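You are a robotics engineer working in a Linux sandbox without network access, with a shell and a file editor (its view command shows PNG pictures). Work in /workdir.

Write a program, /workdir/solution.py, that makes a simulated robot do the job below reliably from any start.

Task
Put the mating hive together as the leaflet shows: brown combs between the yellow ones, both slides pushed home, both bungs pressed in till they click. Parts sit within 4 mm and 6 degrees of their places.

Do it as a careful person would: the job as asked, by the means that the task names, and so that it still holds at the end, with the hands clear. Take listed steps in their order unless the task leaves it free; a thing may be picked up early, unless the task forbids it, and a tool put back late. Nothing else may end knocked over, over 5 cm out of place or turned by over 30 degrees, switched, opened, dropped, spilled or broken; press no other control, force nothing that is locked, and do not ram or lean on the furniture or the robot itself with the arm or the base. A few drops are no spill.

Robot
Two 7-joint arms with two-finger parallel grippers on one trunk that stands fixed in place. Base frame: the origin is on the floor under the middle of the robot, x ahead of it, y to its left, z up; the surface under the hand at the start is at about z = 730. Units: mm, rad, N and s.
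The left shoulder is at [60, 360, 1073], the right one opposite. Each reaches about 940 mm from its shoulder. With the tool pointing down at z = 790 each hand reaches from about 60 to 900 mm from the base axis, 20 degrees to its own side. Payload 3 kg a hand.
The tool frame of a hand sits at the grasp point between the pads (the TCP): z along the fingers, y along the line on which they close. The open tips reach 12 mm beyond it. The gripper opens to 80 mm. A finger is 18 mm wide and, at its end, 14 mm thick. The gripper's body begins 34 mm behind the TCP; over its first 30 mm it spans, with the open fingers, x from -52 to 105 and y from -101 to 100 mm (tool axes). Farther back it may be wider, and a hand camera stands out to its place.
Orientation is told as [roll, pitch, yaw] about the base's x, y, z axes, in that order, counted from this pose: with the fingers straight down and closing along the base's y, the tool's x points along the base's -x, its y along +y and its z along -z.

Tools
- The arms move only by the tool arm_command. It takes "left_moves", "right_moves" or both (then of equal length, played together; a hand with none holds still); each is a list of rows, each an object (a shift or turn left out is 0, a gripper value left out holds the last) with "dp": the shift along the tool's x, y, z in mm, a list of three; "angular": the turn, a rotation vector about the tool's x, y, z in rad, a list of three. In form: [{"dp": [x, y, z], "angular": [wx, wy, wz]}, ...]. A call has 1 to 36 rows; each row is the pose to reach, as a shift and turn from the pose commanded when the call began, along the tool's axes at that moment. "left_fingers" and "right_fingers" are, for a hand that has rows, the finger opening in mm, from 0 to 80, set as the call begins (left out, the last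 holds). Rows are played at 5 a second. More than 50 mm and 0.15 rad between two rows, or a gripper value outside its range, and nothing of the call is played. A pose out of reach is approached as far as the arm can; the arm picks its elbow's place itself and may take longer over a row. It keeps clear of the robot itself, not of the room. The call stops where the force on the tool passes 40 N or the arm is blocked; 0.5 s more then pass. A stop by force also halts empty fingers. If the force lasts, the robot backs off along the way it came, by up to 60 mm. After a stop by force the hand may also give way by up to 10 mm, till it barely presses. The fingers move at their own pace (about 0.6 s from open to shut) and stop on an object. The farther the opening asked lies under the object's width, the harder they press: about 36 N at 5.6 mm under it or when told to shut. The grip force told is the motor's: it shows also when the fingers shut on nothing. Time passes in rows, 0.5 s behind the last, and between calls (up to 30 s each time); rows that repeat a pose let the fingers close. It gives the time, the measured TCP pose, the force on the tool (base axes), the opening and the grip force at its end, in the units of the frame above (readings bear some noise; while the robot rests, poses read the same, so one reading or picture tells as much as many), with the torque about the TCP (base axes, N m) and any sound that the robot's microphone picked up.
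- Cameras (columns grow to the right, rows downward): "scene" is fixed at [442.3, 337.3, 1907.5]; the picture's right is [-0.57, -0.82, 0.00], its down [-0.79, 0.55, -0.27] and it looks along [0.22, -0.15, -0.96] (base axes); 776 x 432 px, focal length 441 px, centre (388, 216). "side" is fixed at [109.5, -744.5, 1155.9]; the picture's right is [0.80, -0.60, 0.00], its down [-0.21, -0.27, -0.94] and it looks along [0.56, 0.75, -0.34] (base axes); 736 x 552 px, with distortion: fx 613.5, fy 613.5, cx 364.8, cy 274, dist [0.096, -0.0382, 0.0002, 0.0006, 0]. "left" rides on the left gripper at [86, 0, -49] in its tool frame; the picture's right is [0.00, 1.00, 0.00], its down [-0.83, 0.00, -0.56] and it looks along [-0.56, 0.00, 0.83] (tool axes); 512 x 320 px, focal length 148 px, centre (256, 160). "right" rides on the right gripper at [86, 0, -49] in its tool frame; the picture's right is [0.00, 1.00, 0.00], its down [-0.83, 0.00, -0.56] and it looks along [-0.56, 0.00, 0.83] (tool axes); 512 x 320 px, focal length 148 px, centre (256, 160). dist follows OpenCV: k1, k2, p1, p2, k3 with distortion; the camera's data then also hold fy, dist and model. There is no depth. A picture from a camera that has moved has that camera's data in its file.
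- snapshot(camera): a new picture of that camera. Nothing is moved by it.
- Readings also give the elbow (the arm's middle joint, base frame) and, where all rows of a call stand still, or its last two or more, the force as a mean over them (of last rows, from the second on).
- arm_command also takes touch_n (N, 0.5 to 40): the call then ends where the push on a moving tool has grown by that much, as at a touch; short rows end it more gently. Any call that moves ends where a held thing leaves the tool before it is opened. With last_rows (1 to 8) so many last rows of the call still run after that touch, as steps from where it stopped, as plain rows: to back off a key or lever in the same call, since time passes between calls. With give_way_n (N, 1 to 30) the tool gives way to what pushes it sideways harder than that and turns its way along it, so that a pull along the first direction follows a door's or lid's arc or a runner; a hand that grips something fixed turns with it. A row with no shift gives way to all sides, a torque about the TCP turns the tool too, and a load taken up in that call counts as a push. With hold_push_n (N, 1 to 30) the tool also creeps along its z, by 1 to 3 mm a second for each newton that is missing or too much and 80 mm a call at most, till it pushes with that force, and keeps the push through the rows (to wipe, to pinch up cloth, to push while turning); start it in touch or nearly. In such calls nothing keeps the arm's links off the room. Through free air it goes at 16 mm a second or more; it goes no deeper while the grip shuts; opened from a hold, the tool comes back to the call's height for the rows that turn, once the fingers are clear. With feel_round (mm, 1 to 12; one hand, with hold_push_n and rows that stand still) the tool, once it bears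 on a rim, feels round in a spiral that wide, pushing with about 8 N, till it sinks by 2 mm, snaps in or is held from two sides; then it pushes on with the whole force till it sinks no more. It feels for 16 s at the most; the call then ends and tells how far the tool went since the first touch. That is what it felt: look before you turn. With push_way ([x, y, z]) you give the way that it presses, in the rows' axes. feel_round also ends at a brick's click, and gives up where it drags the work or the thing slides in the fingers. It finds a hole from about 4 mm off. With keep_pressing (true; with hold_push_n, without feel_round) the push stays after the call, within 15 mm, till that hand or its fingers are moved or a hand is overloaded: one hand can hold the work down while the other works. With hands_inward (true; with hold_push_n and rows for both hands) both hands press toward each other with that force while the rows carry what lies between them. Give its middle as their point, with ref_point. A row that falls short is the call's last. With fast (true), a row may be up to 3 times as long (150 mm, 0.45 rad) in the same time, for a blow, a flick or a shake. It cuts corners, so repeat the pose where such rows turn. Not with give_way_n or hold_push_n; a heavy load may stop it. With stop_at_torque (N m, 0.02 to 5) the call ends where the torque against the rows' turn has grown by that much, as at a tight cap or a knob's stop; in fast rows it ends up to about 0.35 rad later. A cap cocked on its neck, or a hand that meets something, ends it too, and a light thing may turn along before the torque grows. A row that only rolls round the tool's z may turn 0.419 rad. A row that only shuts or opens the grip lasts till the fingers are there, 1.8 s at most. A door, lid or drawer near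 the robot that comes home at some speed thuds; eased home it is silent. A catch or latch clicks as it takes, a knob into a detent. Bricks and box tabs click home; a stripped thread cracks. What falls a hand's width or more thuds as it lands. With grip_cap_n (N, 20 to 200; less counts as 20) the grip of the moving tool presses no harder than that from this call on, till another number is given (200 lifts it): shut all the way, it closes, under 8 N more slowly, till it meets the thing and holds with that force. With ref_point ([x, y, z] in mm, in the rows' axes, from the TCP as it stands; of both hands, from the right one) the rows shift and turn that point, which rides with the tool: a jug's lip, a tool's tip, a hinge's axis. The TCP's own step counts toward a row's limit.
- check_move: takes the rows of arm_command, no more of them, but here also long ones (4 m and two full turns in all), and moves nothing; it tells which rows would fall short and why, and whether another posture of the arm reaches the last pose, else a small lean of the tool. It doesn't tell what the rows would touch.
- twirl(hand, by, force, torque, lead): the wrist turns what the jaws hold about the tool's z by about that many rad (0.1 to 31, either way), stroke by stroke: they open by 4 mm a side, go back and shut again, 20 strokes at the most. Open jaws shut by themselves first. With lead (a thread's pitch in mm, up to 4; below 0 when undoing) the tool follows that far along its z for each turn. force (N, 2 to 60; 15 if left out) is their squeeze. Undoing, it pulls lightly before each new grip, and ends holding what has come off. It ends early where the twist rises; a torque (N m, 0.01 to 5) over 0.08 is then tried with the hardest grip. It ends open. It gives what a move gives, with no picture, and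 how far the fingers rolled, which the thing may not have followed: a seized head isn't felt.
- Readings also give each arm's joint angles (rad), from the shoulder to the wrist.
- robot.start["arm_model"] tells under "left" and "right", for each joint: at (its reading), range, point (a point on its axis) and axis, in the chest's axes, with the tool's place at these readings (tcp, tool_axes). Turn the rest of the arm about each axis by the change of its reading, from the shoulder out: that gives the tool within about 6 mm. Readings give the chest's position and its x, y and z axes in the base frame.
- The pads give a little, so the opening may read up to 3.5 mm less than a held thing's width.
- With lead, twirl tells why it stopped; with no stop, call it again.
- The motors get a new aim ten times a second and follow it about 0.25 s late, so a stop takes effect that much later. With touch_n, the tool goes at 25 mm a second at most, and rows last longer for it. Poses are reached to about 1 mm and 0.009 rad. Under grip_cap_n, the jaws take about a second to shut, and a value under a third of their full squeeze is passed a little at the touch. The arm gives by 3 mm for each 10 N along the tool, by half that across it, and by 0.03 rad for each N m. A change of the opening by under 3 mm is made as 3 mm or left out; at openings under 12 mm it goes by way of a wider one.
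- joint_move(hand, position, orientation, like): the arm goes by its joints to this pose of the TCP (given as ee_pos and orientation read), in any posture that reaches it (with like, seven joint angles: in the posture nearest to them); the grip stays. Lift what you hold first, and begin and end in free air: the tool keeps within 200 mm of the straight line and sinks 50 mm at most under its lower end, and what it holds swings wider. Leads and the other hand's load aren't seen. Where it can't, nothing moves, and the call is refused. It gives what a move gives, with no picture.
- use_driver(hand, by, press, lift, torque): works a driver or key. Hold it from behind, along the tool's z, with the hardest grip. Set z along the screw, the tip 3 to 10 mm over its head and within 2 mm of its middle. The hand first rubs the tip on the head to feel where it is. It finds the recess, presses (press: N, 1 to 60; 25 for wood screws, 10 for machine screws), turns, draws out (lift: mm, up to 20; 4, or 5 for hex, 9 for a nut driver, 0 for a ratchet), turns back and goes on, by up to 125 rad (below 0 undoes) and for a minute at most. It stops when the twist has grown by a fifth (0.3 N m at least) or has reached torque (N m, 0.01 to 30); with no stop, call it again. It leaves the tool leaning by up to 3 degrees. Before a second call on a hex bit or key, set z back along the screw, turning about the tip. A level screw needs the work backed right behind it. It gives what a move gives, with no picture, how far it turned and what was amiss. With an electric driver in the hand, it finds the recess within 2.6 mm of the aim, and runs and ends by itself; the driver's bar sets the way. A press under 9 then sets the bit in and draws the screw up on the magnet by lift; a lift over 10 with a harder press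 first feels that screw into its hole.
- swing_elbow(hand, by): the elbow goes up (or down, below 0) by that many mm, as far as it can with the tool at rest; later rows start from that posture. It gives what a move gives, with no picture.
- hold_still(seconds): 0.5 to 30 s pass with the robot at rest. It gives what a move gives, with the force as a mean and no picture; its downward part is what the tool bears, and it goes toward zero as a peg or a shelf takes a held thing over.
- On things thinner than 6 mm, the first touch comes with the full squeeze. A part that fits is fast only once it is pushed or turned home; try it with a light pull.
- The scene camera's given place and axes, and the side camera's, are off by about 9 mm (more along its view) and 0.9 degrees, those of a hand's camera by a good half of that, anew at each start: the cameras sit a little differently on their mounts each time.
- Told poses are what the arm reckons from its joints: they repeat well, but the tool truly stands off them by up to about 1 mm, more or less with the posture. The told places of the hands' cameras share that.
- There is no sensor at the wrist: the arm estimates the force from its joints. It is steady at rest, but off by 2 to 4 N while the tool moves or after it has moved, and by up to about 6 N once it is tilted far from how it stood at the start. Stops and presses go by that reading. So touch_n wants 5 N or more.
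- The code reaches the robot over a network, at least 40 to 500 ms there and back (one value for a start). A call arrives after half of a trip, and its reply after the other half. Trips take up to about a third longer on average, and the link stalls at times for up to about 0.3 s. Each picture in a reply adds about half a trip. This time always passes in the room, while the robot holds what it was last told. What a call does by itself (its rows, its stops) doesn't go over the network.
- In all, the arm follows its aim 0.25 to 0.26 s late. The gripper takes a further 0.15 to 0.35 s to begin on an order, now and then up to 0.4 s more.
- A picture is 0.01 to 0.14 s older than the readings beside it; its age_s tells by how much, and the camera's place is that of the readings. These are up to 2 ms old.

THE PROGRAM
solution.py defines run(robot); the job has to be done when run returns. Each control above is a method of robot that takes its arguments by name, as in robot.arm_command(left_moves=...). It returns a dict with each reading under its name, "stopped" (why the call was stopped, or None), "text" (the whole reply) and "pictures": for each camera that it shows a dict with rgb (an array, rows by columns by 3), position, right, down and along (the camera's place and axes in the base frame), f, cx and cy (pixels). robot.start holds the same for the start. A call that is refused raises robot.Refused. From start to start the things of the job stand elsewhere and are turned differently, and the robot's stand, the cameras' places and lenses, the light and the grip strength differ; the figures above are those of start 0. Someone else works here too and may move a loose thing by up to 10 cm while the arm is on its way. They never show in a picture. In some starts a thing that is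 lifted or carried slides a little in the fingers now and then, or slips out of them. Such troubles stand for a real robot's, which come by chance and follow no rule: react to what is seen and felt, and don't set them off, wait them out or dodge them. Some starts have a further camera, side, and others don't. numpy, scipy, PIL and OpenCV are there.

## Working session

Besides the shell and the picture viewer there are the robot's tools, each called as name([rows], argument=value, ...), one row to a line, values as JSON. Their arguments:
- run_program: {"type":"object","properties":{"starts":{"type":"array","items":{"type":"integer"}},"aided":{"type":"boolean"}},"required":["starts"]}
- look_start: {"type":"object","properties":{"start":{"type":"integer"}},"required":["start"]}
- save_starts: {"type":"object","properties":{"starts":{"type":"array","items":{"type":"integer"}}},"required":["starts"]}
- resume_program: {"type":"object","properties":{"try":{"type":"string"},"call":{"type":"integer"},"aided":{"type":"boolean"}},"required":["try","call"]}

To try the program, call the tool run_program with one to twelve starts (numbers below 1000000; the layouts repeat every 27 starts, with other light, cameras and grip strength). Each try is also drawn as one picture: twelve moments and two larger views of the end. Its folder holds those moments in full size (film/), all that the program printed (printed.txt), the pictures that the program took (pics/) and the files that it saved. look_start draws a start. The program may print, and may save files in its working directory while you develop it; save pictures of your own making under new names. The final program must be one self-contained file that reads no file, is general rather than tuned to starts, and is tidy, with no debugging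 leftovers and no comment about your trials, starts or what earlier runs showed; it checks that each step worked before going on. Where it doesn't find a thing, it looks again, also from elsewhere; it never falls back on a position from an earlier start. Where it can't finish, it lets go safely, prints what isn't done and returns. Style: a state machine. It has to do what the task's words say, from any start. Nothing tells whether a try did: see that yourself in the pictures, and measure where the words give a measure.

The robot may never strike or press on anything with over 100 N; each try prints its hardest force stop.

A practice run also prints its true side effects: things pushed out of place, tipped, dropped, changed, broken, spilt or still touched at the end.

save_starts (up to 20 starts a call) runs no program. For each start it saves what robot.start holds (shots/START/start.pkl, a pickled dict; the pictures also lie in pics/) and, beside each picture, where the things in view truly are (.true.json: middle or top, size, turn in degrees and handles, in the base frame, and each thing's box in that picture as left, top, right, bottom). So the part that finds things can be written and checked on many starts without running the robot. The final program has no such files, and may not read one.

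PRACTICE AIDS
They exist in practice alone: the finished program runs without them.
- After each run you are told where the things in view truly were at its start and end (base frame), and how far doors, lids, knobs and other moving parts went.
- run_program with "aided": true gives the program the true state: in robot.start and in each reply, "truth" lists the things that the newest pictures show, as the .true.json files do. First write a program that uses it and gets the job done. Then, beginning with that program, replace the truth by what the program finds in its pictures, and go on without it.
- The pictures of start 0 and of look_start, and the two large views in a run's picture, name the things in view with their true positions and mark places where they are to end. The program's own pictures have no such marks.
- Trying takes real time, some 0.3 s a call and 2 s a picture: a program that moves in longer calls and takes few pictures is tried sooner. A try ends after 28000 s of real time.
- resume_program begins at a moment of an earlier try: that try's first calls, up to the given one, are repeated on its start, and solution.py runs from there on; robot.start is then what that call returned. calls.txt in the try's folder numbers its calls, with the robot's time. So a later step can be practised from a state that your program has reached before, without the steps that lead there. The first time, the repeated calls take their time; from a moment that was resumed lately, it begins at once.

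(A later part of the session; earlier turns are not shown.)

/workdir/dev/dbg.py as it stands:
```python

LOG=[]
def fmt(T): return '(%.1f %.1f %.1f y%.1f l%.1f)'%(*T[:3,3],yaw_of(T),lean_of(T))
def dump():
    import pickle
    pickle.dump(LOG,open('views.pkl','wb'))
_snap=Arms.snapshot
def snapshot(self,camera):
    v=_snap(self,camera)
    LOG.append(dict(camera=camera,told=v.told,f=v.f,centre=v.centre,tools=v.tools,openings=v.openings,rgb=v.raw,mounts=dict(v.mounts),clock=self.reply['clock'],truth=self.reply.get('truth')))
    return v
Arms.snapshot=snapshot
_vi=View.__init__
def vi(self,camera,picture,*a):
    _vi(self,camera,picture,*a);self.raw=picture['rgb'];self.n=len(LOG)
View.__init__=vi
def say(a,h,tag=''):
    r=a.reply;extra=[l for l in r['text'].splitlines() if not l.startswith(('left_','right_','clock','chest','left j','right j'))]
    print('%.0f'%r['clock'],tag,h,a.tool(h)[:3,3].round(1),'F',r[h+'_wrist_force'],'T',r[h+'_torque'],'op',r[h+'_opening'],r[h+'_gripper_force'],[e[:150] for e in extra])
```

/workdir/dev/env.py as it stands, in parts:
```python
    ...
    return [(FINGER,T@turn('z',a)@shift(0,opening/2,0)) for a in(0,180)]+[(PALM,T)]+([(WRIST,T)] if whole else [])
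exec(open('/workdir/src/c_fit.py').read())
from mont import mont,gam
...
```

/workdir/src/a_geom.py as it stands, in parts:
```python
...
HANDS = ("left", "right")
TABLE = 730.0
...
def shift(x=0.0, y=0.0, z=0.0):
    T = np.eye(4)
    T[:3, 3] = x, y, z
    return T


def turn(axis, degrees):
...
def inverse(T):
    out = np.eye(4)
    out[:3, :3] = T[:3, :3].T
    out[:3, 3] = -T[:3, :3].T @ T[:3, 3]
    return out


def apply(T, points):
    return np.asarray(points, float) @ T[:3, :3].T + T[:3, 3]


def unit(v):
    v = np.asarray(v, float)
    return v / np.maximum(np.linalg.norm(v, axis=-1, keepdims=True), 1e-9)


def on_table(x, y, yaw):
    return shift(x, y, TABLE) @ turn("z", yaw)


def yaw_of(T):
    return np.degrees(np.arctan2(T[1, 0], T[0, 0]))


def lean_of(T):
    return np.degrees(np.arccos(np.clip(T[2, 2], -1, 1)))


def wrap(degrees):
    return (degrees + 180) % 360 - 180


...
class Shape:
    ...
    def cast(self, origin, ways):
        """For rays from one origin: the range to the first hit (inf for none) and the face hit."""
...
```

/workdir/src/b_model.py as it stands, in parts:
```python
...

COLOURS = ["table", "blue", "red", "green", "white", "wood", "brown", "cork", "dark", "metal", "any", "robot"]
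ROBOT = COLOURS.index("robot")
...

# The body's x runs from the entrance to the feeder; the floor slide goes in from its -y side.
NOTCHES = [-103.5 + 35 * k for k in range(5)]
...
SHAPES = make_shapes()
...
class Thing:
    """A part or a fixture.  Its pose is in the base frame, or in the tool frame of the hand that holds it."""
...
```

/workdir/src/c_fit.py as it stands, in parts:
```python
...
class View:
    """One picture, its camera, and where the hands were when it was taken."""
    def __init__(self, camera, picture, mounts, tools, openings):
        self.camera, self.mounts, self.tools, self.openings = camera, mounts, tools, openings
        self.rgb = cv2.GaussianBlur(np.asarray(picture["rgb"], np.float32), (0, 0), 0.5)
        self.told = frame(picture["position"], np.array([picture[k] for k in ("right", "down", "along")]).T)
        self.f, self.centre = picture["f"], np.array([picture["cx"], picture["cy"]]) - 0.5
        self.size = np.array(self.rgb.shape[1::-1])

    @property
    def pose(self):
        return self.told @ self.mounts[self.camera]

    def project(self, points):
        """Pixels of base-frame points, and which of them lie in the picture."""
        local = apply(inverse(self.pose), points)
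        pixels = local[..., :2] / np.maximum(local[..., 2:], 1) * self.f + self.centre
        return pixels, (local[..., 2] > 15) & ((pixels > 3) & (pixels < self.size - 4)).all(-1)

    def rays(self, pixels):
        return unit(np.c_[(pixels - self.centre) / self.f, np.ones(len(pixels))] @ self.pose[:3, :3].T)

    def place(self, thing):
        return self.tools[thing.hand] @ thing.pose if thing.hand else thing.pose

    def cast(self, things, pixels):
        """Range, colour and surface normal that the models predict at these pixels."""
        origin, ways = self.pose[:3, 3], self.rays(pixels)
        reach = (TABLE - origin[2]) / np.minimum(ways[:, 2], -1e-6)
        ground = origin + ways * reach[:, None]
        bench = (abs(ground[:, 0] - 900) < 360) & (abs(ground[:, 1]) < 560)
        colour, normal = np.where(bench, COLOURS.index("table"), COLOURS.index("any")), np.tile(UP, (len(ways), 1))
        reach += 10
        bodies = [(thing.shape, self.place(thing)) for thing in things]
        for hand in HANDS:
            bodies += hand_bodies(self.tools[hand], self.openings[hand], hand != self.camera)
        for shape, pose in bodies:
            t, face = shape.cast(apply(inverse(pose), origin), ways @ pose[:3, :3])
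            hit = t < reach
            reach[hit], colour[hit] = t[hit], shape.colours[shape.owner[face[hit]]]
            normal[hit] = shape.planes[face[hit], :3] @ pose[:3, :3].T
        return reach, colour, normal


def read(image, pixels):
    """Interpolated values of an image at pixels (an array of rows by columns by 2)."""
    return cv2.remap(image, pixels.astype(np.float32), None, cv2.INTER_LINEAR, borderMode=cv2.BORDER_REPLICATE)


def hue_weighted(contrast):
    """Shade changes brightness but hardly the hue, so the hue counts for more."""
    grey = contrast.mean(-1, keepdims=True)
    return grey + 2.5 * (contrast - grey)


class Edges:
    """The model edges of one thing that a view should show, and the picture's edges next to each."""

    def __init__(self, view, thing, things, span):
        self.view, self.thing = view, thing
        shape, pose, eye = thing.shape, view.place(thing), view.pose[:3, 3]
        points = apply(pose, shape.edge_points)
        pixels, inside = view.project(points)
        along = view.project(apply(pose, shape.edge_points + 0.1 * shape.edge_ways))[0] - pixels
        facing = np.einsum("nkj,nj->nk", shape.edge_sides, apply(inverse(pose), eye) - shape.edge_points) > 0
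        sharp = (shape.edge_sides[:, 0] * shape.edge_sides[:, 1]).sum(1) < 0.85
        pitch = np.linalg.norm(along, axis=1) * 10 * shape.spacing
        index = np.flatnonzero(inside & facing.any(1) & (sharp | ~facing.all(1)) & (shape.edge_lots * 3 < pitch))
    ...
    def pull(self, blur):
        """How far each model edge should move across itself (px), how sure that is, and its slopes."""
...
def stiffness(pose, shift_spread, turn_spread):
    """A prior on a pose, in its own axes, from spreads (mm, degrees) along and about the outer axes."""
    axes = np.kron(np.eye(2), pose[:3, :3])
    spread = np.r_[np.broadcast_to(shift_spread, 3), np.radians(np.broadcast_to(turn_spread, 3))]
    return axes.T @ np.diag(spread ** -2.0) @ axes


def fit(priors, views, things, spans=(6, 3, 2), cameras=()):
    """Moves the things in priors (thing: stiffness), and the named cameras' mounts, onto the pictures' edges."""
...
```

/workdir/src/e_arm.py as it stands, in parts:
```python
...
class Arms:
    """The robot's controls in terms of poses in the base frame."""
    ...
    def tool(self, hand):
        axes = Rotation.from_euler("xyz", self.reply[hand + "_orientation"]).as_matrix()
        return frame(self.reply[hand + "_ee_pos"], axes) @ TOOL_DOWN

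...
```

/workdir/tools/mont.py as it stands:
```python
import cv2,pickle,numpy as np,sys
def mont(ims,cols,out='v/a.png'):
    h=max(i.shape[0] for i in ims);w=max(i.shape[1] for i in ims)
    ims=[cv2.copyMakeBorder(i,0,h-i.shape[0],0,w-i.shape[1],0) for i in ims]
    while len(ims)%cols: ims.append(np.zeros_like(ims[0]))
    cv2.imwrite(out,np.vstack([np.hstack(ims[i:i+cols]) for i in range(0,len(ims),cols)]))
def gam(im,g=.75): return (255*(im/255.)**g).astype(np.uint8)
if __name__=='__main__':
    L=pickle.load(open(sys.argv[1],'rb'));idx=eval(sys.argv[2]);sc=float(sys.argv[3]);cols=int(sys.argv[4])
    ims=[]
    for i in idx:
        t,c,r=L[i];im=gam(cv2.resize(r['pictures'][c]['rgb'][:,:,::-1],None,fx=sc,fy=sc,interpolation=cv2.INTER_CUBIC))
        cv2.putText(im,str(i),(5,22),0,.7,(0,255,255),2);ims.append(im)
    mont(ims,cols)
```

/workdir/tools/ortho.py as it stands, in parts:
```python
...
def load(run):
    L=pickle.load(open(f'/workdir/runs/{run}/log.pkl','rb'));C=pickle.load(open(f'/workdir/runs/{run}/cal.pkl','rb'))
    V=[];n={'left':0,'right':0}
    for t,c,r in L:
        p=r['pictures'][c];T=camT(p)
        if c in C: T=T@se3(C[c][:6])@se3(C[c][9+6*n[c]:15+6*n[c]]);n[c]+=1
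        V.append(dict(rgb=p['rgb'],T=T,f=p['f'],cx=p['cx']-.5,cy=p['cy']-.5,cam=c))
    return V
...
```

run_program(starts=[3,5,17])

```text
start 3: the program ran to its end; ended at 47 s after 23 calls; force stops 0; side effects: none; picture: runs/006_start3/film.png
truly, at the start (base frame, mm): hive body middle [832.0, 29.0, 792.0], turned 86.0 degrees; floor slide middle [646.0, 17.0, 740.0], turned -84.0 degrees; entrance slide middle [623.0, -206.0, 751.0], turned 83.0 degrees; queen grid middle [597.0, -272.0, 788.0], turned -93.0 degrees; syrup feeder middle [669.0, -558.0, 779.0], turned -104.0 degrees; foundation frame middle [637.0, 258.0, 794.0], turned -89.0 degrees; comb frame middle [636.0, 378.0, 794.0], turned -89.0 degrees; comb frame middle [637.0, 298.0, 794.0], turned -89.0 degrees; comb frame middle [638.0, 218.0, 794.0], turned -89.0 degrees; foundation frame middle [636.0, 338.0, 794.0], turned -89.0 degrees; crown board middle [818.0, 366.0, 743.0], turned -91.0 degrees; hive roof middle [893.0, -363.0, 775.0], turned 115.0 degrees; cork bung middle [624.0, -335.0, 741.0], turned 63.0 degrees; cork bung middle [556.0, -365.0, 741.0], turned -7.0 degrees; slotted block middle [599.0, -245.0, 743.0], turned -93.0 degrees; frame rack middle [637.0, 298.0, 783.0], turned -89.0 degrees
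truly, at the end (base frame, mm): hive body middle [832.0, 29.0, 792.0], turned 86.0 degrees; floor slide middle [646.0, 17.0, 740.0], turned -84.0 degrees; entrance slide middle [623.0, -206.0, 751.0], turned 83.0 degrees; queen grid middle [597.0, -272.0, 788.0], turned -93.0 degrees; syrup feeder middle [669.0, -558.0, 779.0], turned -104.0 degrees; foundation frame middle [637.0, 258.0, 794.0], turned -89.0 degrees; comb frame middle [636.0, 378.0, 794.0], turned -89.0 degrees; comb frame middle [637.0, 298.0, 794.0], turned -89.0 degrees; comb frame middle [638.0, 218.0, 794.0], turned -89.0 degrees; foundation frame middle [636.0, 338.0, 794.0], turned -89.0 degrees; crown board middle [818.0, 366.0, 743.0], turned -91.0 degrees; hive roof middle [893.0, -363.0, 775.0], turned 115.0 degrees; cork bung middle [624.0, -335.0, 741.0], turned 63.0 degrees; cork bung middle [556.0, -365.0, 741.0], turned -7.0 degrees; frame rack middle [637.0, 298.0, 783.0], turned -89.0 degrees; slotted block middle [599.0, -245.0, 743.0], turned -93.0 degrees
/workdir/runs/006_start3 True
left [  4.   8.   2. 105.   1.  82.   6.] 560 1 82 6 [-0. -1. -0.]
right [  4.   8.   1. 105.   1.  82.   6.] 561 1 82 6 [-0.  1. -0.]
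left [ 10.  23.   9.  88.  -5.  74. -15.] 621 1 74 -17 [ -4. -11.   0.]
right [ 10.  23.   8.  88.  -5.  74. -15.] 621 2 74 -17 [-4. 11.  1.]
left [ 4. 34.  1. 74. -1. 70.  5.] 660 0 69 5 [-0. -1.  0.]
right [ 5. 34.  0. 74. -1. 69.  5.] 659 0 69 5 [0. 0. 0.]
left [ -6.  17.   7.  99. -19.  65. -81.] 582 17 65 -82 [-0. -9.  0.]
right [ -6.  17.   7.  99. -19.  65. -81.] 582 16 65 -83 [0. 9. 0.]
left [-8. 23. -7. 88.  5. 77. 14.] 620 2 77 16 [-3.  9.  0.]
right [-7. 23. -7. 88.  5. 77. 14.] 620 2 77 16 [ -2. -10.   0.]

start 5: the program ran to its end; ended at 41 s after 23 calls; force stops 0; side effects: none; picture: runs/006_start5/film.png
truly, at the start (base frame, mm): hive body middle [924.0, -158.0, 792.0], turned 26.0 degrees; floor slide middle [637.0, -101.0, 740.0], turned -81.0 degrees; entrance slide middle [619.0, -269.0, 772.0], turned -105.0 degrees; queen grid middle [603.0, -331.0, 788.0], turned -105.0 degrees; syrup feeder middle [644.0, -429.0, 779.0], turned -88.0 degrees; foundation frame middle [627.0, 134.0, 794.0], turned -95.0 degrees; comb frame middle [636.0, 253.0, 794.0], turned -95.0 degrees; comb frame middle [630.0, 174.0, 794.0], turned -95.0 degrees; comb frame middle [624.0, 94.0, 794.0], turned -95.0 degrees; foundation frame middle [633.0, 213.0, 794.0], turned -95.0 degrees; crown board middle [799.0, 248.0, 743.0], turned -92.0 degrees; hive roof middle [865.0, -484.0, 775.0], turned -69.0 degrees; cork bung middle [593.0, -545.0, 741.0], turned -61.0 degrees; cork bung middle [667.0, -539.0, 741.0], turned 155.0 degrees; frame rack middle [630.0, 174.0, 783.0], turned -95.0 degrees; slotted block middle [609.0, -306.0, 743.0], turned -105.0 degrees
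truly, at the end (base frame, mm): hive body middle [924.0, -158.0, 792.0], turned 26.0 degrees; floor slide middle [637.0, -101.0, 740.0], turned -81.0 degrees; entrance slide middle [619.0, -269.0, 772.0], turned -105.0 degrees; queen grid middle [603.0, -331.0, 788.0], turned -105.0 degrees; syrup feeder middle [644.0, -429.0, 779.0], turned -88.0 degrees; foundation frame middle [627.0, 134.0, 794.0], turned -95.0 degrees; comb frame middle [636.0, 253.0, 794.0], turned -95.0 degrees; comb frame middle [630.0, 174.0, 794.0], turned -95.0 degrees; comb frame middle [624.0, 94.0, 794.0], turned -95.0 degrees; foundation frame middle [633.0, 213.0, 794.0], turned -95.0 degrees; crown board middle [799.0, 248.0, 743.0], turned -92.0 degrees; hive roof middle [865.0, -484.0, 775.0], turned -69.0 degrees; cork bung middle [593.0, -545.0, 741.0], turned -61.0 degrees; cork bung middle [667.0, -539.0, 741.0], turned 155.0 degrees; slotted block middle [609.0, -306.0, 743.0], turned -105.0 degrees; frame rack middle [630.0, 174.0, 783.0], turned -95.0 degrees
/workdir/runs/006_start5 True
left [  7.   8.  -1. 105.   2.  82.   6.] 559 1 82 6 [-0.  1.  0.]
right [  5.   8.   1. 105.   1.  82.   6.] 559 1 82 5 [0. 1. 0.]
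left [ 13.  23.   6.  88.  -4.  74. -16.] 620 2 74 -17 [-2. -7.  0.]
right [ 10.  23.   8.  88.  -5.  74. -16.] 621 2 74 -17 [-3. 11.  0.]
left [ 6. 33. -2. 75.  1. 69.  4.] 658 0 69 5 [0. 4. 0.]
right [ 5. 34.  0. 74. -0. 69.  5.] 659 0 69 5 [-1.  0. -0.]
left [ -3.  17.   4.  99. -18.  65. -81.] 581 17 64 -82 [-0. -5. -0.]
right [ -6.  17.   6.  99. -19.  65. -81.] 581 17 64 -83 [-0.  8. -0.]
left [ -5.  23. -10.  88.   6.  77.  14.] 620 2 77 16 [-3. 13.  1.]
right [-7. 23. -7. 88.  5. 77. 14.] 620 2 77 16 [ -2. -10.   1.]

start 17: the program ran to its end; ended at 44 s after 23 calls; force stops 0; side effects: none; picture: runs/006_start17/film.png
truly, at the start (base frame, mm): hive body middle [856.0, -7.0, 792.0], turned 92.0 degrees; floor slide middle [630.0, 0.0, 740.0], turned -90.0 degrees; entrance slide middle [741.0, -200.0, 735.0], turned -124.0 degrees; queen grid middle [609.0, -252.0, 788.0], turned -90.0 degrees; syrup feeder middle [623.0, -313.0, 779.0], turned -92.0 degrees; foundation frame middle [618.0, 199.0, 794.0], turned -91.0 degrees; comb frame middle [620.0, 319.0, 794.0], turned -91.0 degrees; comb frame middle [618.0, 239.0, 794.0], turned -91.0 degrees; comb frame middle [617.0, 159.0, 794.0], turned -91.0 degrees; foundation frame middle [619.0, 279.0, 794.0], turned -91.0 degrees; crown board middle [838.0, 395.0, 743.0], turned -96.0 degrees; hive roof middle [955.0, -298.0, 775.0], turned 4.0 degrees; cork bung middle [654.0, -479.0, 741.0], turned 10.0 degrees; cork bung middle [733.0, -331.0, 741.0], turned 34.0 degrees; frame rack middle [618.0, 239.0, 783.0], turned -91.0 degrees; slotted block middle [609.0, -226.0, 743.0], turned -90.0 degrees
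truly, at the end (base frame, mm): hive body middle [856.0, -7.0, 792.0], turned 92.0 degrees; floor slide middle [630.0, 0.0, 740.0], turned -90.0 degrees; entrance slide middle [741.0, -200.0, 735.0], turned -124.0 degrees; queen grid middle [609.0, -252.0, 788.0], turned -90.0 degrees; syrup feeder middle [623.0, -313.0, 779.0], turned -92.0 degrees; foundation frame middle [618.0, 199.0, 794.0], turned -91.0 degrees; comb frame middle [620.0, 319.0, 794.0], turned -91.0 degrees; comb frame middle [618.0, 239.0, 794.0], turned -91.0 degrees; comb frame middle [617.0, 159.0, 794.0], turned -91.0 degrees; foundation frame middle [619.0, 279.0, 794.0], turned -91.0 degrees; crown board middle [838.0, 395.0, 743.0], turned -96.0 degrees; hive roof middle [955.0, -298.0, 775.0], turned 4.0 degrees; cork bung middle [654.0, -479.0, 741.0], turned 10.0 degrees; cork bung middle [733.0, -331.0, 741.0], turned 34.0 degrees; frame rack middle [618.0, 239.0, 783.0], turned -91.0 degrees; slotted block middle [609.0, -226.0, 743.0], turned -90.0 degrees
/workdir/runs/006_start17 True
left [  3.   8.   4. 105.   1.  82.   6.] 561 1 82 5 [-1. -2.  0.]
right [  5.   8.   1. 105.   1.  82.   6.] 560 1 82 6 [-0.  1. -0.]
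left [  9.  23.  10.  88.  -6.  74. -15.] 621 2 74 -17 [ -5. -14.   1.]
right [ 10.  23.   8.  88.  -5.  74. -15.] 621 2 74 -17 [-3. 11.  0.]
left [ 3. 33.  2. 74. -2. 69.  6.] 658 0 69 5 [-0. -3. -0.]
right [ 5. 33.  0. 74. -1. 69.  5.] 658 0 69 5 [-0.  0.  0.]
left [ -7.  17.   8.  99. -19.  65. -81.] 581 17 64 -82 [ -0. -11.   1.]
right [ -6.  17.   6.  99. -19.  65. -81.] 582 17 65 -82 [-1.  8.  0.]
left [-8. 23. -6. 88.  5. 77. 15.] 620 2 77 16 [-2.  8.  1.]
right [-7. 23. -7. 88.  5. 77. 14.] 620 2 77 16 [-2. -9. -0.]
```

```bash
cd /workdir
cat > dev/lib.py <<'EOF'
import sys,pickle,time,glob,json,os
sys.path.insert(0,'/workdir/tools')
for _f in sorted(glob.glob('/workdir/src/[a-y]*.py')): exec(compile(open(_f).read(),_f,'exec'))
from mont import mont,gam
def fmt(T): return '(%.1f %.1f %.1f y%.1f l%.1f)'%(*T[:3,3],yaw_of(T),lean_of(T))
KIND={'hive body':'body','floor slide':'floor','entrance slide':'gate','queen grid':'grid','syrup feeder':'feeder','foundation frame':'foundation','comb frame':'comb','crown board':'crown','hive roof':'roof','cork bung':'bung','slotted block':'block','frame rack':'rack'}
def from_truth(L):
    out=[]
    for t in L:
        if t['name'] not in KIND: continue
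        k=KIND[t['name']];R=turn('z',t['yaw'])@turn('y',-t['tilt'] if k=='gate' and t['tilt']<5 else t['tilt'] if k=='grid' else 0)
        if k=='gate' and t['tilt']>5: R=turn('z',t['yaw'])@turn('y',t['tilt']*(1 if t['tilt']>80 else -1))
        out.append(Thing(k,shift(*t['centre'])@R@shift(*-SHAPES[k].middle)))
    return out
def truth(s):
    T={}
    for f in sorted(glob.glob(f'/workdir/shots/{s%27}/pics/*.true.json')):
        for t in json.load(open(f))['things']: T[(t['name'],tuple(t['centre']))]=t
    return from_truth(T.values())
def load_views(path,keep_mounts=False):
    L=pickle.load(open(path,'rb'));m={c:np.eye(4) for c in HANDS+('scene',)};V=[]
    for e in L:
        T=e['told'];v=View(e['camera'],dict(rgb=e['rgb'],position=T[:3,3],right=T[:3,0],down=T[:3,1],along=T[:3,2],f=e['f'],cx=e['centre'][0]+.5,cy=e['centre'][1]+.5),e['mounts'] if keep_mounts else m,e['tools'],e['openings']);v.e=e;V.append(v)
    return V
def start_views(s):
    st=pickle.load(open(f'/workdir/shots/{s}/start.pkl','rb'))
    class R: start=st
    a=Arms(R)
    return [View(c,st['pictures'][c],a.mounts,{h:a.tool(h) for h in HANDS},{h:80 for h in HANDS}) for c in('left','right','scene')]
def overlay(view,groups,sc=3,crop=None):
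    im=gam(cv2.resize(np.clip(view.rgb,0,255).astype('u1')[:,:,::-1],None,fx=sc,fy=sc,interpolation=cv2.INTER_CUBIC))
    allp=[]
    for g in groups:
        if g.view is not view: continue
        px=view.project(apply(view.place(g.thing),g.points))[0];w=g.pull(.8)[1]/g.trust;allp.append(px)
        for p,a in zip(px,w): cv2.circle(im,tuple(np.round(((p+.5)*sc-.5)*16).astype(int)),12,(0,255,0) if a>.4 else (255,0,255),-1,cv2.LINE_AA,4)
    if crop and allp:
        p=np.vstack(allp);a=np.maximum(p.min(0)-crop,0)*sc;b=(p.max(0)+crop)*sc;im=im[int(a[1]):int(b[1]),int(a[0]):int(b[0])]
    return im
def draw(view,things,sc=2,crop=None):
    G=[Edges(view,t,things,2) for t in things];return overlay(view,[g for g in G if len(g.index)],sc,crop)
EOF
cat > dev/col.py <<'EOF'
exec(open('/workdir/dev/lib.py').read())
D=[]
for s in range(30):
    V=start_views(s);T=[t for t in truth(s) if t.kind!='gate' or lean_of(t.pose)<5]
    fit({t:stiffness(t.pose,.5,.4) for t in T if t.kind in('body','roof','floor','crown','feeder')},V,T,spans=(6,3),cameras=('left','right','scene'))
    for v in V:
        gx,gy=np.meshgrid(np.arange(560,1000,12),np.arange(-480,480,12));px,ok=v.project(np.c_[gx.ravel(),gy.ravel(),np.full(gx.size,TABLE)])
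        px=px[ok];r,c,n=v.cast([],px);px=px[c==0]
        lg=np.log(v.rgb+6);ref=read(lg,px[None])[0]
        med=np.median(ref,0)
        for _ in range(3):
            d=np.linalg.norm(hue_weighted(ref-med),axis=1);med=np.median(ref[d<np.percentile(d,50)],0)
        H,W=v.rgb.shape[:2];P=np.stack(np.meshgrid(np.arange(0,W,2.),np.arange(0,H,2.)),-1)
        r,c,n=v.cast(T,P.reshape(-1,2));X=v.pose[:3,3]+v.rays(P.reshape(-1,2))*r[:,None]
        c[(c==0)&((X[:,0]>880)&(X[:,1]>0)|(X[:,0]<550)|(X[:,0]>1150))]=10
        lab=(c*2+(n[:,2]>.7)).reshape(P.shape[:2]).astype('u1');k=np.ones((2,2),'u1');good=(cv2.erode(lab,k)==cv2.dilate(lab,k))&(cv2.erode(lab[::-1,::-1],k)==cv2.dilate(lab[::-1,::-1],k))[::-1,::-1]
        D.append((s,v.camera,med,lab[good],(lg[::2,::2]-med)[good]))
pickle.dump(D,open('/workdir/v/col.pkl','wb'))
EOF
time python3 dev/col.py; python3 - <<'EOF'
exec(open('/workdir/dev/lib.py').read())
D=pickle.load(open('/workdir/v/col.pkl','rb'))
np.set_printoptions(precision=2,suppress=True,linewidth=150)
M=np.array([[1/3,1/3,1/3],[1,-1,0],[0,-1,1]]).T
for cams in(HANDS,('scene',)):
  print(cams,'table ref',np.percentile([d[2]@M for d in D if d[1] in cams],[0,50,100],axis=0).T.ravel())
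  for k,c in enumerate(COLOURS[:9]):
    for up in(1,0):
        per=[d[4][d[3]==2*k+up] for d in D if d[1] in cams];per=[p@M for p in per if len(p)>3]
        if not per: continue
        x=np.vstack(per);m=np.array([np.median(p,0) for p in per])
        print('%-6s'%c,'top ' if up else 'side',len(per),'med',np.median(x,0),'p10',np.percentile(x,10,axis=0),'p90',np.percentile(x,90,axis=0),'viewsd',m.std(0))
EOF
```

```text
('left', 'right') table ref [ 3.75  4.17  4.42 -0.05  0.47  0.56 -0.6  -0.49 -0.11]
table  top  60 med [-0.04 -0.05 -0.05] p10 [-0.35 -0.1  -0.17] p90 [ 0.27 -0.    0.06] viewsd [0.07 0.07 0.06]
blue   top  31 med [ 0.58 -0.59  0.51] p10 [ 0.33 -0.63  0.43] p90 [ 0.72 -0.52  0.56] viewsd [0.12 0.1  0.07]
blue   side 60 med [ 0.36 -0.59  0.51] p10 [-0.08 -0.64  0.43] p90 [ 0.53 -0.54  0.57] viewsd [0.11 0.08 0.07]
red    top  60 med [0.03 0.32 0.18] p10 [-0.15  0.27  0.12] p90 [0.16 0.37 0.23] viewsd [0.11 0.08 0.06]
red    side 32 med [-0.49  0.73 -0.02] p10 [-0.86  0.53 -0.27] p90 [-0.24  0.88  0.11] viewsd [0.13 0.18 0.12]
green  side 51 med [-0.21 -0.59 -0.04] p10 [-0.48 -0.92 -0.15] p90 [ 0.1  -0.34  0.18] viewsd [0.13 0.16 0.08]
white  top  60 med [ 0.83 -0.36  0.33] p10 [ 0.69 -0.39  0.26] p90 [ 1.   -0.32  0.38] viewsd [0.11 0.07 0.06]
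white  side 53 med [ 0.59 -0.34  0.31] p10 [ 0.15 -0.38  0.25] p90 [ 0.89 -0.3   0.37] viewsd [0.16 0.08 0.07]
wood   top  60 med [ 0.64 -0.18 -0.  ] p10 [-0.06 -0.23 -0.13] p90 [ 0.84 -0.06  0.07] viewsd [0.1  0.08 0.06]
wood   side 60 med [ 0.13 -0.07 -0.12] p10 [-0.9  -0.14 -0.32] p90 [0.45 0.03 0.01] viewsd [0.25 0.08 0.08]
brown  top  42 med [ 0.06 -0.03  0.04] p10 [-0.27 -0.08 -0.09] p90 [0.31 0.03 0.16] viewsd [0.13 0.09 0.08]
brown  side 60 med [-0.97  0.11 -0.24] p10 [-1.26  0.03 -0.4 ] p90 [-0.76  0.19 -0.11] viewsd [0.21 0.08 0.1 ]
cork   top  37 med [ 0.17 -0.05 -0.02] p10 [-0.04 -0.09 -0.09] p90 [ 0.32 -0.02  0.03] viewsd [0.13 0.02 0.04]
cork   side 6 med [-0.32 -0.03 -0.05] p10 [-0.63 -0.06 -0.39] p90 [-0.14  0.52  0.06] viewsd [0.15 0.21 0.15]
('scene',) table ref [ 4.04  4.24  4.52  0.37  0.45  0.56 -0.5  -0.44 -0.38]
table  top  30 med [-0.08 -0.03 -0.08] p10 [-0.47 -0.09 -0.2 ] p90 [0.31 0.02 0.05] viewsd [0.05 0.03 0.04]
blue   top  29 med [ 0.59 -0.53  0.43] p10 [ 0.31 -0.59  0.39] p90 [ 0.69 -0.49  0.48] viewsd [0.11 0.04 0.03]
blue   side 29 med [-0.18 -0.57  0.44] p10 [-0.71 -0.65  0.25] p90 [ 0.36 -0.39  0.51] viewsd [0.4  0.05 0.04]
red    top  30 med [-0.03  0.3   0.14] p10 [-0.41  0.23  0.02] p90 [0.18 0.39 0.22] viewsd [0.14 0.03 0.05]
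red    side 2 med [-0.07  0.42  0.1 ] p10 [-0.44 -0.13 -0.21] p90 [0.31 0.6  0.25] viewsd [0.18 0.14 0.08]
green  side 20 med [-0.32 -0.57 -0.1 ] p10 [-0.66 -0.71 -0.27] p90 [-0.03 -0.26  0.03] viewsd [0.13 0.1  0.05]
white  top  30 med [ 0.78 -0.32  0.27] p10 [ 0.63 -0.36  0.23] p90 [ 0.94 -0.28  0.31] viewsd [0.1  0.03 0.03]
white  side 28 med [ 0.31 -0.29  0.24] p10 [-0.41 -0.35  0.11] p90 [ 0.74 -0.22  0.32] viewsd [0.3  0.04 0.06]
wood   top  30 med [ 0.67 -0.16 -0.02] p10 [ 0.12 -0.21 -0.1 ] p90 [ 0.84 -0.07  0.03] viewsd [0.09 0.03 0.03]
wood   side 30 med [-0.39  0.02 -0.27] p10 [-1.64 -0.06 -0.62] p90 [-0.07  0.22  0.01] viewsd [0.52 0.06 0.18]
brown  top  26 med [ 0.28 -0.08  0.13] p10 [-0.11 -0.12  0.07] p90 [ 0.48 -0.03  0.19] viewsd [0.35 0.06 0.04]
brown  side 22 med [-1.32  0.15 -0.33] p10 [-1.59 -0.01 -0.58] p90 [-0.67  0.27 -0.07] viewsd [0.43 0.08 0.17]
cork   top  30 med [ 0.01 -0.01 -0.09] p10 [-0.27 -0.07 -0.15] p90 [ 0.18  0.03 -0.01] viewsd [0.11 0.04 0.04]
dark   top  22 med [ 0.02 -0.07  0.05] p10 [-0.24 -0.17 -0.04] p90 [ 0.29 -0.03  0.11] viewsd [0.29 0.05 0.05]
real	0m22.748s
user	0m39.899s
sys	0m0.425s
```

```bash
cd /workdir && python3 - <<'EOF'
import re
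s=open('src/b_model.py').read()
a=s.index('COLOURS = [');b=s.index("# The body's x")
s=s[:a]+'''# Each paint against the bench, in logarithms: brightness, red less green, blue less green; then their spreads.
PAINTS = {"table": ((-0.03, -0.02, -0.03), (0.32, 0.07, 0.10)), "blue": ((0.30, -0.59, 0.50), (0.50, 0.10, 0.10)),
          "red": ((-0.05, 0.42, 0.14), (0.40, 0.16, 0.12)), "green": ((-0.15, -0.62, 0.00), (0.40, 0.20, 0.13)),
          "white": ((0.70, -0.34, 0.31), (0.35, 0.07, 0.08)), "wood": ((0.60, -0.16, -0.02), (0.22, 0.07, 0.09)),
          "brown": ((-0.20, 0.02, 0.03), (0.50, 0.08, 0.14)), "cork": ((0.15, -0.04, -0.03), (0.20, 0.06, 0.08)),
          "dark": ((-1.00, 0.00, -0.15), (0.50, 0.20, 0.25))}
COLOURS = list(PAINTS) + ["metal", "any", "robot"]
ROBOT = COLOURS.index("robot")
TO_PAINT = np.array([[1 / 3, 1, 0], [1 / 3, -1, -1], [1 / 3, 0, 1]])
TINTS = np.array([mean for mean, _ in PAINTS.values()] + [[np.nan] * 3] * 3) @ np.linalg.inv(TO_PAINT)

'''+s[b:]
open('src/b_model.py','w').write(s)
s=open('src/c_fit.py').read()
s=s.replace('''        self.size = np.array(self.rgb.shape[1::-1])
''','''        self.size = np.array(self.rgb.shape[1::-1])
        self._paints = None
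''')
s=s.replace('''        return reach, colour, normal


def read''','''        return reach, colour, normal

    @property
    def paints(self):
        """For each pixel: how likely each paint is, then the log brightness, then whether no hand hides it."""
        if self._paints is None:
            coarse = np.stack(np.meshgrid(*(np.arange(1.5, n, 4) for n in self.size)), -1)
            colour = self.cast([], coarse.reshape(-1, 2))[1].reshape(coarse.shape[:2])
            free = cv2.erode((colour != ROBOT).astype(np.float32), np.ones((3, 3)))
            logs = np.log(self.rgb + 6) @ TO_PAINT.astype(np.float32)
            bench = read(logs, coarse)[(colour == 0) & (free > 0)]
            typical = np.array([4.2, 0.46, -0.47])
            for width in (0.15, 0.08, 0.05, 0.05):
                weight = np.exp(-0.5 * (((bench - typical) / [6 * width, width, 1.5 * width]) ** 2).sum(1))
                typical = (weight @ bench + typical) / (weight.sum() + 1)
            logs -= typical
            odds = np.stack([np.exp(-0.5 * (((logs - np.float32(mean)) / np.float32(spread)) ** 2).sum(2))
                             for mean, spread in PAINTS.values()], 2)
            rivals = odds[..., :COLOURS.index("brown")].sum(2, keepdims=True) + 0.01
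            free = cv2.resize(free, tuple(self.size), interpolation=cv2.INTER_NEAREST)
            self._paints = [np.ascontiguousarray(layer) for layer in
                            np.dstack([np.minimum(odds / rivals, 1), logs[..., 0], free]).transpose(2, 0, 1)]
        return self._paints


def read''')
open('src/c_fit.py','w').write(s)
EOF
cat > src/d_find.py <<'EOF'

# ------------------------------------------------------------------- finding

CELL = 4.0
MAP_X, MAP_Y = np.arange(440, 1240, CELL), np.arange(-800, 800, CELL)
TELLING = [COLOURS.index(name) for name in ("blue", "red", "green", "white", "wood", "brown")]


def resting(kind, attitude, height=0.0):
    """The pose of a part in that attitude, its middle over the origin and its lowest corner at that height."""
    shape = SHAPES[kind]
    pose = attitude @ shift(*-shape.middle)
    return shift(z=height - apply(pose, shape.corners)[:, 2].min()) @ pose


def loose(thing):
    """The prior for a thing that may have shifted on what it stands on."""
    if lean_of(thing.pose) < 1 and thing.pose[2, 3] < TABLE + 1:
        return stiffness(thing.pose, (10, 10, 0.1), (0.05, 0.05, 5))
    return stiffness(thing.pose, (8, 8, 3), 6)


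def paint_match(thing, views, things):
    """The share of a thing's visible faces that show their paint, each paint counting alike."""
    shape, tally = thing.shape, np.zeros((len(COLOURS), 2))
    for view in views:
        pose, eye = view.place(thing), view.pose[:3, 3]
        points, normals = apply(pose, shape.skin), shape.skin_normals @ pose[:3, :3].T
        pixels, inside = view.project(points)
        inside &= (normals * unit(eye - points)).sum(1) > 0.25
        inside &= np.isin(shape.skin_colours, TELLING) & (
            (shape.skin_colours != COLOURS.index("wood")) | (normals[:, 2] > 0.5))
        index = np.flatnonzero(inside)
        index = index[view.cast(things, pixels[index])[0] > np.linalg.norm(points[index] - eye, axis=1) - 1]
        for colour in np.unique(shape.skin_colours[index]):
            mine = pixels[index[shape.skin_colours[index] == colour]]
            tally[colour] += read(view.paints[colour], mine[None]).sum(), len(mine)
    weight = np.minimum(tally[:, 1], 10)
    return float(weight @ (tally[:, 0] / np.maximum(tally[:, 1], 1)) / max(weight.sum(), 5))


class Finder:
    """Searches the bench for things, in views taken from above."""

    def __init__(self, views):
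        self.views, self.layers = views, {}

    def _sample(self, channel, height, cell=CELL):
        """One channel of every view on a level plane, and how much each view counts there."""
        grid = np.stack(np.meshgrid(np.arange(MAP_X[0], MAP_X[-1] + CELL, cell),
                                    np.arange(MAP_Y[0], MAP_Y[-1] + CELL, cell), [TABLE + height], indexing="ij"), -1)[:, :, 0]
        for view in self.views:
            pixels, inside = view.project(grid)
            way = view.pose[:3, 3] - grid
            steepness = way[..., 2] ** 2 / np.einsum("ijk,ijk->ij", way, way)
            yield read(view.paints[channel], pixels), read(view.paints[-1], pixels) * inside * steepness ** 2

    def _layer(self, colour, height):
        key = colour, 8 * round(height / 8)
        if key not in self.layers:
            samples = list(self._sample(*key))
            layer = sum(value * weight for value, weight in samples) / (sum(weight for _, weight in samples) + 0.02)
            self.layers[key] = np.pad(layer.astype(np.float32), 70)
        return self.layers[key]

    @staticmethod
    def _template(shape, rest):
        """Points that should show a paint (weight over zero), and points round them that shouldn't."""
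        def topmost(points):
            ways = unit(points - [0, 0, 1e4])
            reach, face = shape.cast(apply(inverse(rest), [0, 0, 1e4]), ways @ rest[:3, :3])
            return 1e4 + reach * ways[:, 2], np.where(np.isfinite(reach), shape.colours[shape.owner[face]], -1)

        points = apply(rest, shape.skin)
        plain = len(set(shape.colours) & set(TELLING)) == 1 and shape.colours[0] != COLOURS.index("wood")
        shown = plain | ((shape.skin_normals @ rest[2, :3] > 0.3) & (topmost(points)[0] < points[:, 2] + 1))
        template, colours = [], set(shape.skin_colours[shown]) & set(TELLING)
        for colour in colours:
            inner = points[shown & (shape.skin_colours == colour)]
            outer = np.vstack([inner + step for step in ((11, 0, 0), (-11, 0, 0), (0, 11, 0), (0, -11, 0))])
            outer = outer[topmost(outer)[1] != colour]
            for group, sign in ((inner, 1), (outer, -0.8)):
                group = group[np.random.default_rng(0).permutation(len(group))[:70]]
                template += [(*point, colour, sign / len(group) / len(colours)) for point in group]
        return np.array(template)

    def guesses(self, kind, rest, near=None, count=3):
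        """The poses, with their scores, at which the thing's paints show best."""
        template = self._template(SHAPES[kind], rest)
        layers = [self._layer(int(colour), z) for _, _, z, colour, _ in template]
        radius = np.hypot(template[:, 0], template[:, 1]).max()
        yaws = np.linspace(-180, 180, 4 * int(np.clip(radius / 6, 6, 24)), endpoint=False)
        scores = np.zeros((len(yaws), len(MAP_X), len(MAP_Y)), np.float32)
        for score, yaw in zip(scores, yaws):
            cells = np.round(apply(turn("z", yaw), template[:, :3])[:, :2] / CELL).astype(int) + 70
            for (i, j), layer, weight in zip(cells, layers, template[:, 4].astype(np.float32)):
                score += weight * layer[i:i + len(MAP_X), j:j + len(MAP_Y)]
        if near is not None:
            scores[:, np.hypot(MAP_X[:, None] - near[0], MAP_Y - near[1]) > near[2]] = -1
        found = []
        for _ in range(count):
            k, i, j = np.unravel_index(scores.argmax(), scores.shape)
            found.append((float(scores[k, i, j]), on_table(MAP_X[i], MAP_Y[j], yaws[k]) @ rest))
            scores[abs(wrap(yaws - yaws[k])) < 40, max(i - 6, 0):i + 7, max(j - 6, 0):j + 7] = -1
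        return found

    def discs(self, height, count=6):
        """Where a bung's head at that height shows best: a disc that is brighter than its rim all round."""
        total, weights = 0, 0
        ways = [(np.cos(a), np.sin(a)) for a in np.arange(12) * np.pi / 6]
        corks = self._sample(COLOURS.index("cork"), height, 2.0)
        for (bright, weight), (cork, _) in zip(self._sample(len(PAINTS), height, 2.0), corks):
            bright = cv2.GaussianBlur(bright, (0, 0), 0.8)
            rim = sum(np.tanh((np.roll(bright, (round(6.5 * c), round(6.5 * s)), (0, 1))
                               - np.roll(bright, (round(10.5 * c), round(10.5 * s)), (0, 1))) / 0.08) for c, s in ways)
            weight = cv2.erode(weight, np.ones((17, 17)))
            total, weights = total + weight * rim / 12 * np.minimum(3 * cv2.blur(cork, (9, 9)), 1), weights + weight
        score = total / (weights + 0.3)
        found = []
        for _ in range(count):
            i, j = np.unravel_index(score.argmax(), score.shape)
            found.append((float(score[i, j]), on_table(MAP_X[0] + 2 * i, MAP_Y[0] + 2 * j, 0)))
            score[max(i - 12, 0):i + 13, max(j - 12, 0):j + 13] = -1
        return found

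    def best(self, kind, guesses, things):
        """The guess that holds best once it is fitted, or None if none holds."""
        winner, bar = None, 0.0
        top = max(score for score, _ in guesses)
        for score, pose in sorted(guesses, key=lambda guess: -guess[0])[:6]:
            if score < 0.6 * top:
                break
            thing = Thing(kind, pose)
            views = nearest_views(self.views, thing, 5)
            fit({thing: loose(thing)}, views, things + [thing], spans=(6, 3))
            thing.paint = paint_match(thing, views, things + [thing])
            merit = thing.match * thing.paint * (1 + score)
            if merit > bar and thing.match > 0.3 and thing.paint > 0.4:
                winner, bar = thing, merit
        return winner


def nearest_views(views, thing, count):
    """The views that show the thing from nearest."""
    def remoteness(view):
        middle = apply(view.place(thing), thing.shape.middle)
        return np.linalg.norm(view.pose[:3, 3] - middle) / view.f + 10 * (not view.project(middle)[1])

    return sorted(views, key=remoteness)[:count]

EOF
cat > dev/t_find.py <<'EOF'
exec(open('/workdir/dev/lib.py').read())
for s in(3,5,17):
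    V=load_views(f'runs/006_start{s}/views.pkl')[:10];TR=truth(s);F=Finder(V);things=[];t0=time.time()
    for kind in('body','roof','leaflet','crown','floor','feeder','rack','block','grid'):
        g=F.guesses(kind,resting(kind,np.eye(4),6 if kind=='grid' else 0));t=F.best(kind,g,things)
        print(kind,[round(a,2) for a,_ in g],t and (fmt(t.pose),round(float(t.match),2),round(t.paint,2)),[fmt(u.pose) for u in TR if u.kind==kind],round(time.time()-t0,1))
        if t:things.append(t)
    G=fit({t:loose(t) for t in things if t.kind!='leaflet'},V,things,spans=(5,3,2),cameras=HANDS)
    print([(t.kind,(apply(t.pose,t.shape.middle)-apply(u.pose,u.shape.middle))[:2].round(1).tolist(),round(float(t.match),2)) for t in things for u in TR if u.kind==t.kind])
    F=Finder(V)
    print([(round(a,2),p[:2,3].tolist()) for a,p in F.discs(22.7)],[u.pose[:2,3].tolist() for u in TR if u.kind=='bung'],round(time.time()-t0,1))
    g=sum([F.guesses('gate',resting('gate',turn('y',a),6 if a==0 else 0),count=2) for a in(0,90,-68,-42,42)],[]);t=F.best('gate',g,things)
    print([round(a,2) for a,_ in g],fmt(t.pose@shift(*t.shape.middle)),t.pose[2,:3].round(2),t.match,t.paint,round(time.time()-t0,1))
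    things.append(t)
    globals().setdefault('IM',[]).extend([draw(v,[t],5,25) for v in nearest_views(V,t,3)]+[draw(V[4],things,1.2)])
mont(IM,4)
EOF
python3 dev/t_find.py
```

```text
body [0.29, 0.25, 0.23] ('(832.3 84.7 730.0 y-93.6 l0.0)', 0.37, 0.63) ['(833.2 46.7 729.5 y86.0 l0.0)'] 2.1
roof [0.61, 0.6, 0.56] ('(899.7 -364.1 730.1 y115.4 l0.0)', 0.61, 0.59) ['(893.0 -363.0 730.4 y115.0 l0.0)'] 3.4
leaflet [0.5, 0.5, 0.5] ('(939.3 400.4 729.0 y-92.3 l0.0)', 0.43, 0.81) [] 6.1
crown [0.57, 0.56, 0.45] ('(817.0 362.5 730.0 y-91.1 l0.0)', 0.74, 0.77) ['(818.0 366.0 730.5 y-91.0 l0.0)'] 6.7
floor [0.62, 0.42, 0.4] ('(596.6 9.2 730.0 y-84.1 l0.0)', 0.69, 0.84) ['(598.2 12.0 730.4 y-84.0 l0.0)'] 7.4
feeder [0.39, 0.36, 0.33] ('(672.3 -565.6 730.0 y-104.9 l0.0)', 0.5, 0.82) ['(669.0 -558.0 730.0 y-104.0 l0.0)'] 7.7
rack [0.52, 0.52, 0.51] None ['(637.0 298.0 729.8 y-89.0 l0.0)'] 8.4
block [0.52, 0.49, 0.47] ('(794.0 434.6 730.0 y-1.6 l0.0)', 0.43, 0.8) ['(599.0 -245.0 730.1 y-93.0 l0.0)'] 8.8
grid [0.48, 0.47, 0.43] ('(602.0 -273.1 737.0 y-92.2 l1.5)', 0.56, 0.56) ['(597.1 -270.2 736.0 y-93.0 l2.0)'] 9.8
[('body', [3.5, 74.1], 0.45), ('roof', [0.5, -0.1], 0.73), ('crown', [0.0, -0.2], 0.77), ('floor', [0.3, -0.1], 0.79), ('feeder', [0.7, -1.8], 0.72), ('block', [195.7, 680.8], 0.43), ('grid', [0.6, -0.4], 0.61)]
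[(0.87, [624.0, -334.0]), (0.82, [556.0, -366.0]), (0.57, [784.0, -112.0]), (0.52, [652.0, -252.0]), (0.44, [856.0, -118.0]), (0.43, [582.0, 352.0])] [[624.0, -335.0], [556.0, -365.0]] 11.3
[0.39, 0.38, 0.51, 0.48, 0.51, 0.51, 0.62, 0.54, 0.64, 0.53] (622.8 -207.1 751.2 y82.4 l41.4) [0.66 0.   0.75] 0.7170048998533537 0.951597248198669 12.7
body [0.44, 0.29, 0.28] ('(942.2 -150.4 730.1 y26.4 l0.0)', 0.61, 0.8) ['(939.9 -150.2 729.5 y26.0 l0.0)'] 2.1
roof [0.6, 0.59, 0.57] ('(870.4 -486.4 730.0 y-68.8 l0.0)', 0.67, 0.73) ['(865.0 -484.0 730.4 y-69.0 l0.0)'] 3.4
leaflet [0.5, 0.49, 0.49] None [] 6.0
crown [0.5, 0.49, 0.42] ('(810.0 244.3 730.0 y-91.0 l0.0)', 0.53, 0.65) ['(799.0 248.0 730.5 y-92.0 l0.0)'] 6.7
floor [0.57, 0.39, 0.38] ('(593.9 -109.7 730.0 y-81.0 l0.0)', 0.57, 0.7) ['(589.5 -108.5 730.4 y-81.0 l0.0)'] 7.3
feeder [0.35, 0.34, 0.33] ('(645.6 -432.9 730.0 y-88.1 l0.0)', 0.52, 0.74) ['(644.0 -429.0 730.0 y-88.0 l0.0)'] 7.6
rack [0.47, 0.47, 0.46] ('(803.3 282.2 730.0 y-94.2 l0.0)', 0.3, 0.59) ['(630.0 174.0 729.8 y-95.0 l0.0)'] 8.4
block [0.48, 0.46, 0.46] ('(784.9 313.6 730.0 y178.2 l0.0)', 0.38, 0.68) ['(609.0 -306.0 730.1 y-105.0 l0.0)'] 8.8
grid [0.48, 0.46, 0.37] ('(615.1 -332.9 740.6 y74.2 l3.8)', 0.5, 0.63) ['(603.5 -329.2 736.0 y-105.0 l2.0)'] 9.8
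[('body', [-0.2, -0.1], 0.68), ('roof', [0.1, -0.3], 0.74), ('crown', [1.3, -0.1], 0.72), ('floor', [0.3, 0.4], 0.78), ('feeder', [-0.9, -0.3], 0.73), ('rack', [172.5, 109.8], 0.32), ('block', [169.1, 625.6], 0.46), ('grid', [-0.6, 1.8], 0.59)]
[(0.88, [666.0, -536.0]), (0.85, [592.0, -544.0]), (0.73, [664.0, -290.0]), (0.57, [568.0, -264.0]), (0.53, [690.0, -360.0]), (0.47, [740.0, -484.0])] [[593.0, -545.0], [667.0, -539.0]] 11.5
[0.43, 0.42, 0.48, 0.46, 0.47, 0.46, 0.46, 0.44, 0.49, 0.47] (888.9 -343.3 750.7 y40.1 l36.9) [0.6  0.06 0.8 ] 0.3912492653483658 0.8163766260222187 12.9
body [0.26, 0.24, 0.23] ('(850.8 122.2 730.1 y-87.9 l0.0)', 0.33, 0.57) ['(855.4 10.7 729.5 y92.0 l0.0)'] 2.1
roof [0.66, 0.64, 0.6] ('(951.6 -295.1 730.0 y-176.2 l0.0)', 0.67, 0.8) ['(955.0 -298.0 730.4 y4.0 l0.0)'] 3.4
leaflet [0.5, 0.49, 0.49] None [] 6.1
crown [0.59, 0.57, 0.47] ('(843.3 397.2 730.1 y-96.0 l0.0)', 0.66, 0.8) ['(838.0 395.0 730.5 y-96.0 l0.0)'] 6.7
floor [0.57, 0.39, 0.36] ('(580.2 -1.0 730.1 y-90.0 l0.0)', 0.67, 0.75) ['(581.9 -0.0 730.4 y-90.0 l0.0)'] 7.3
feeder [0.41, 0.36, 0.34] ('(620.0 -312.4 730.0 y88.1 l0.0)', 0.64, 0.67) ['(623.0 -313.0 730.0 y-92.0 l0.0)'] 7.6
rack [0.53, 0.53, 0.52] None ['(618.0 239.0 729.8 y-91.0 l0.0)'] 8.4
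block [0.53, 0.5, 0.49] ('(823.8 460.9 730.0 y-5.8 l0.0)', 0.43, 0.85) ['(609.0 -226.0 730.1 y-90.0 l0.0)'] 8.7
grid [0.5, 0.48, 0.39] ('(605.5 -250.7 738.6 y-90.5 l1.4)', 0.63, 0.63) ['(609.0 -250.2 736.0 y-90.0 l2.0)'] 9.8
[('body', [-8.7, 148.9], 0.37), ('roof', [-0.4, 0.1], 0.7), ('crown', [-0.1, 1.1], 0.82), ('floor', [-0.5, 0.2], 0.77), ('feeder', [-1.6, -0.2], 0.75), ('block', [209.8, 679.5], 0.49), ('grid', [-1.0, -0.8], 0.66)]
[(0.92, [732.0, -332.0]), (0.86, [654.0, -480.0]), (0.69, [822.0, -154.0]), (0.52, [884.0, -152.0]), (0.47, [662.0, -220.0]), (0.43, [562.0, 304.0])] [[654.0, -479.0], [733.0, -331.0]] 11.3
[0.35, 0.35, 0.52, 0.49, 0.55, 0.51, 0.5, 0.49, 0.54, 0.53] (734.6 -210.9 756.2 y67.8 l60.6) [-0.87  0.08  0.49] 0.6474713705641286 0.8905634020195633 12.8
```

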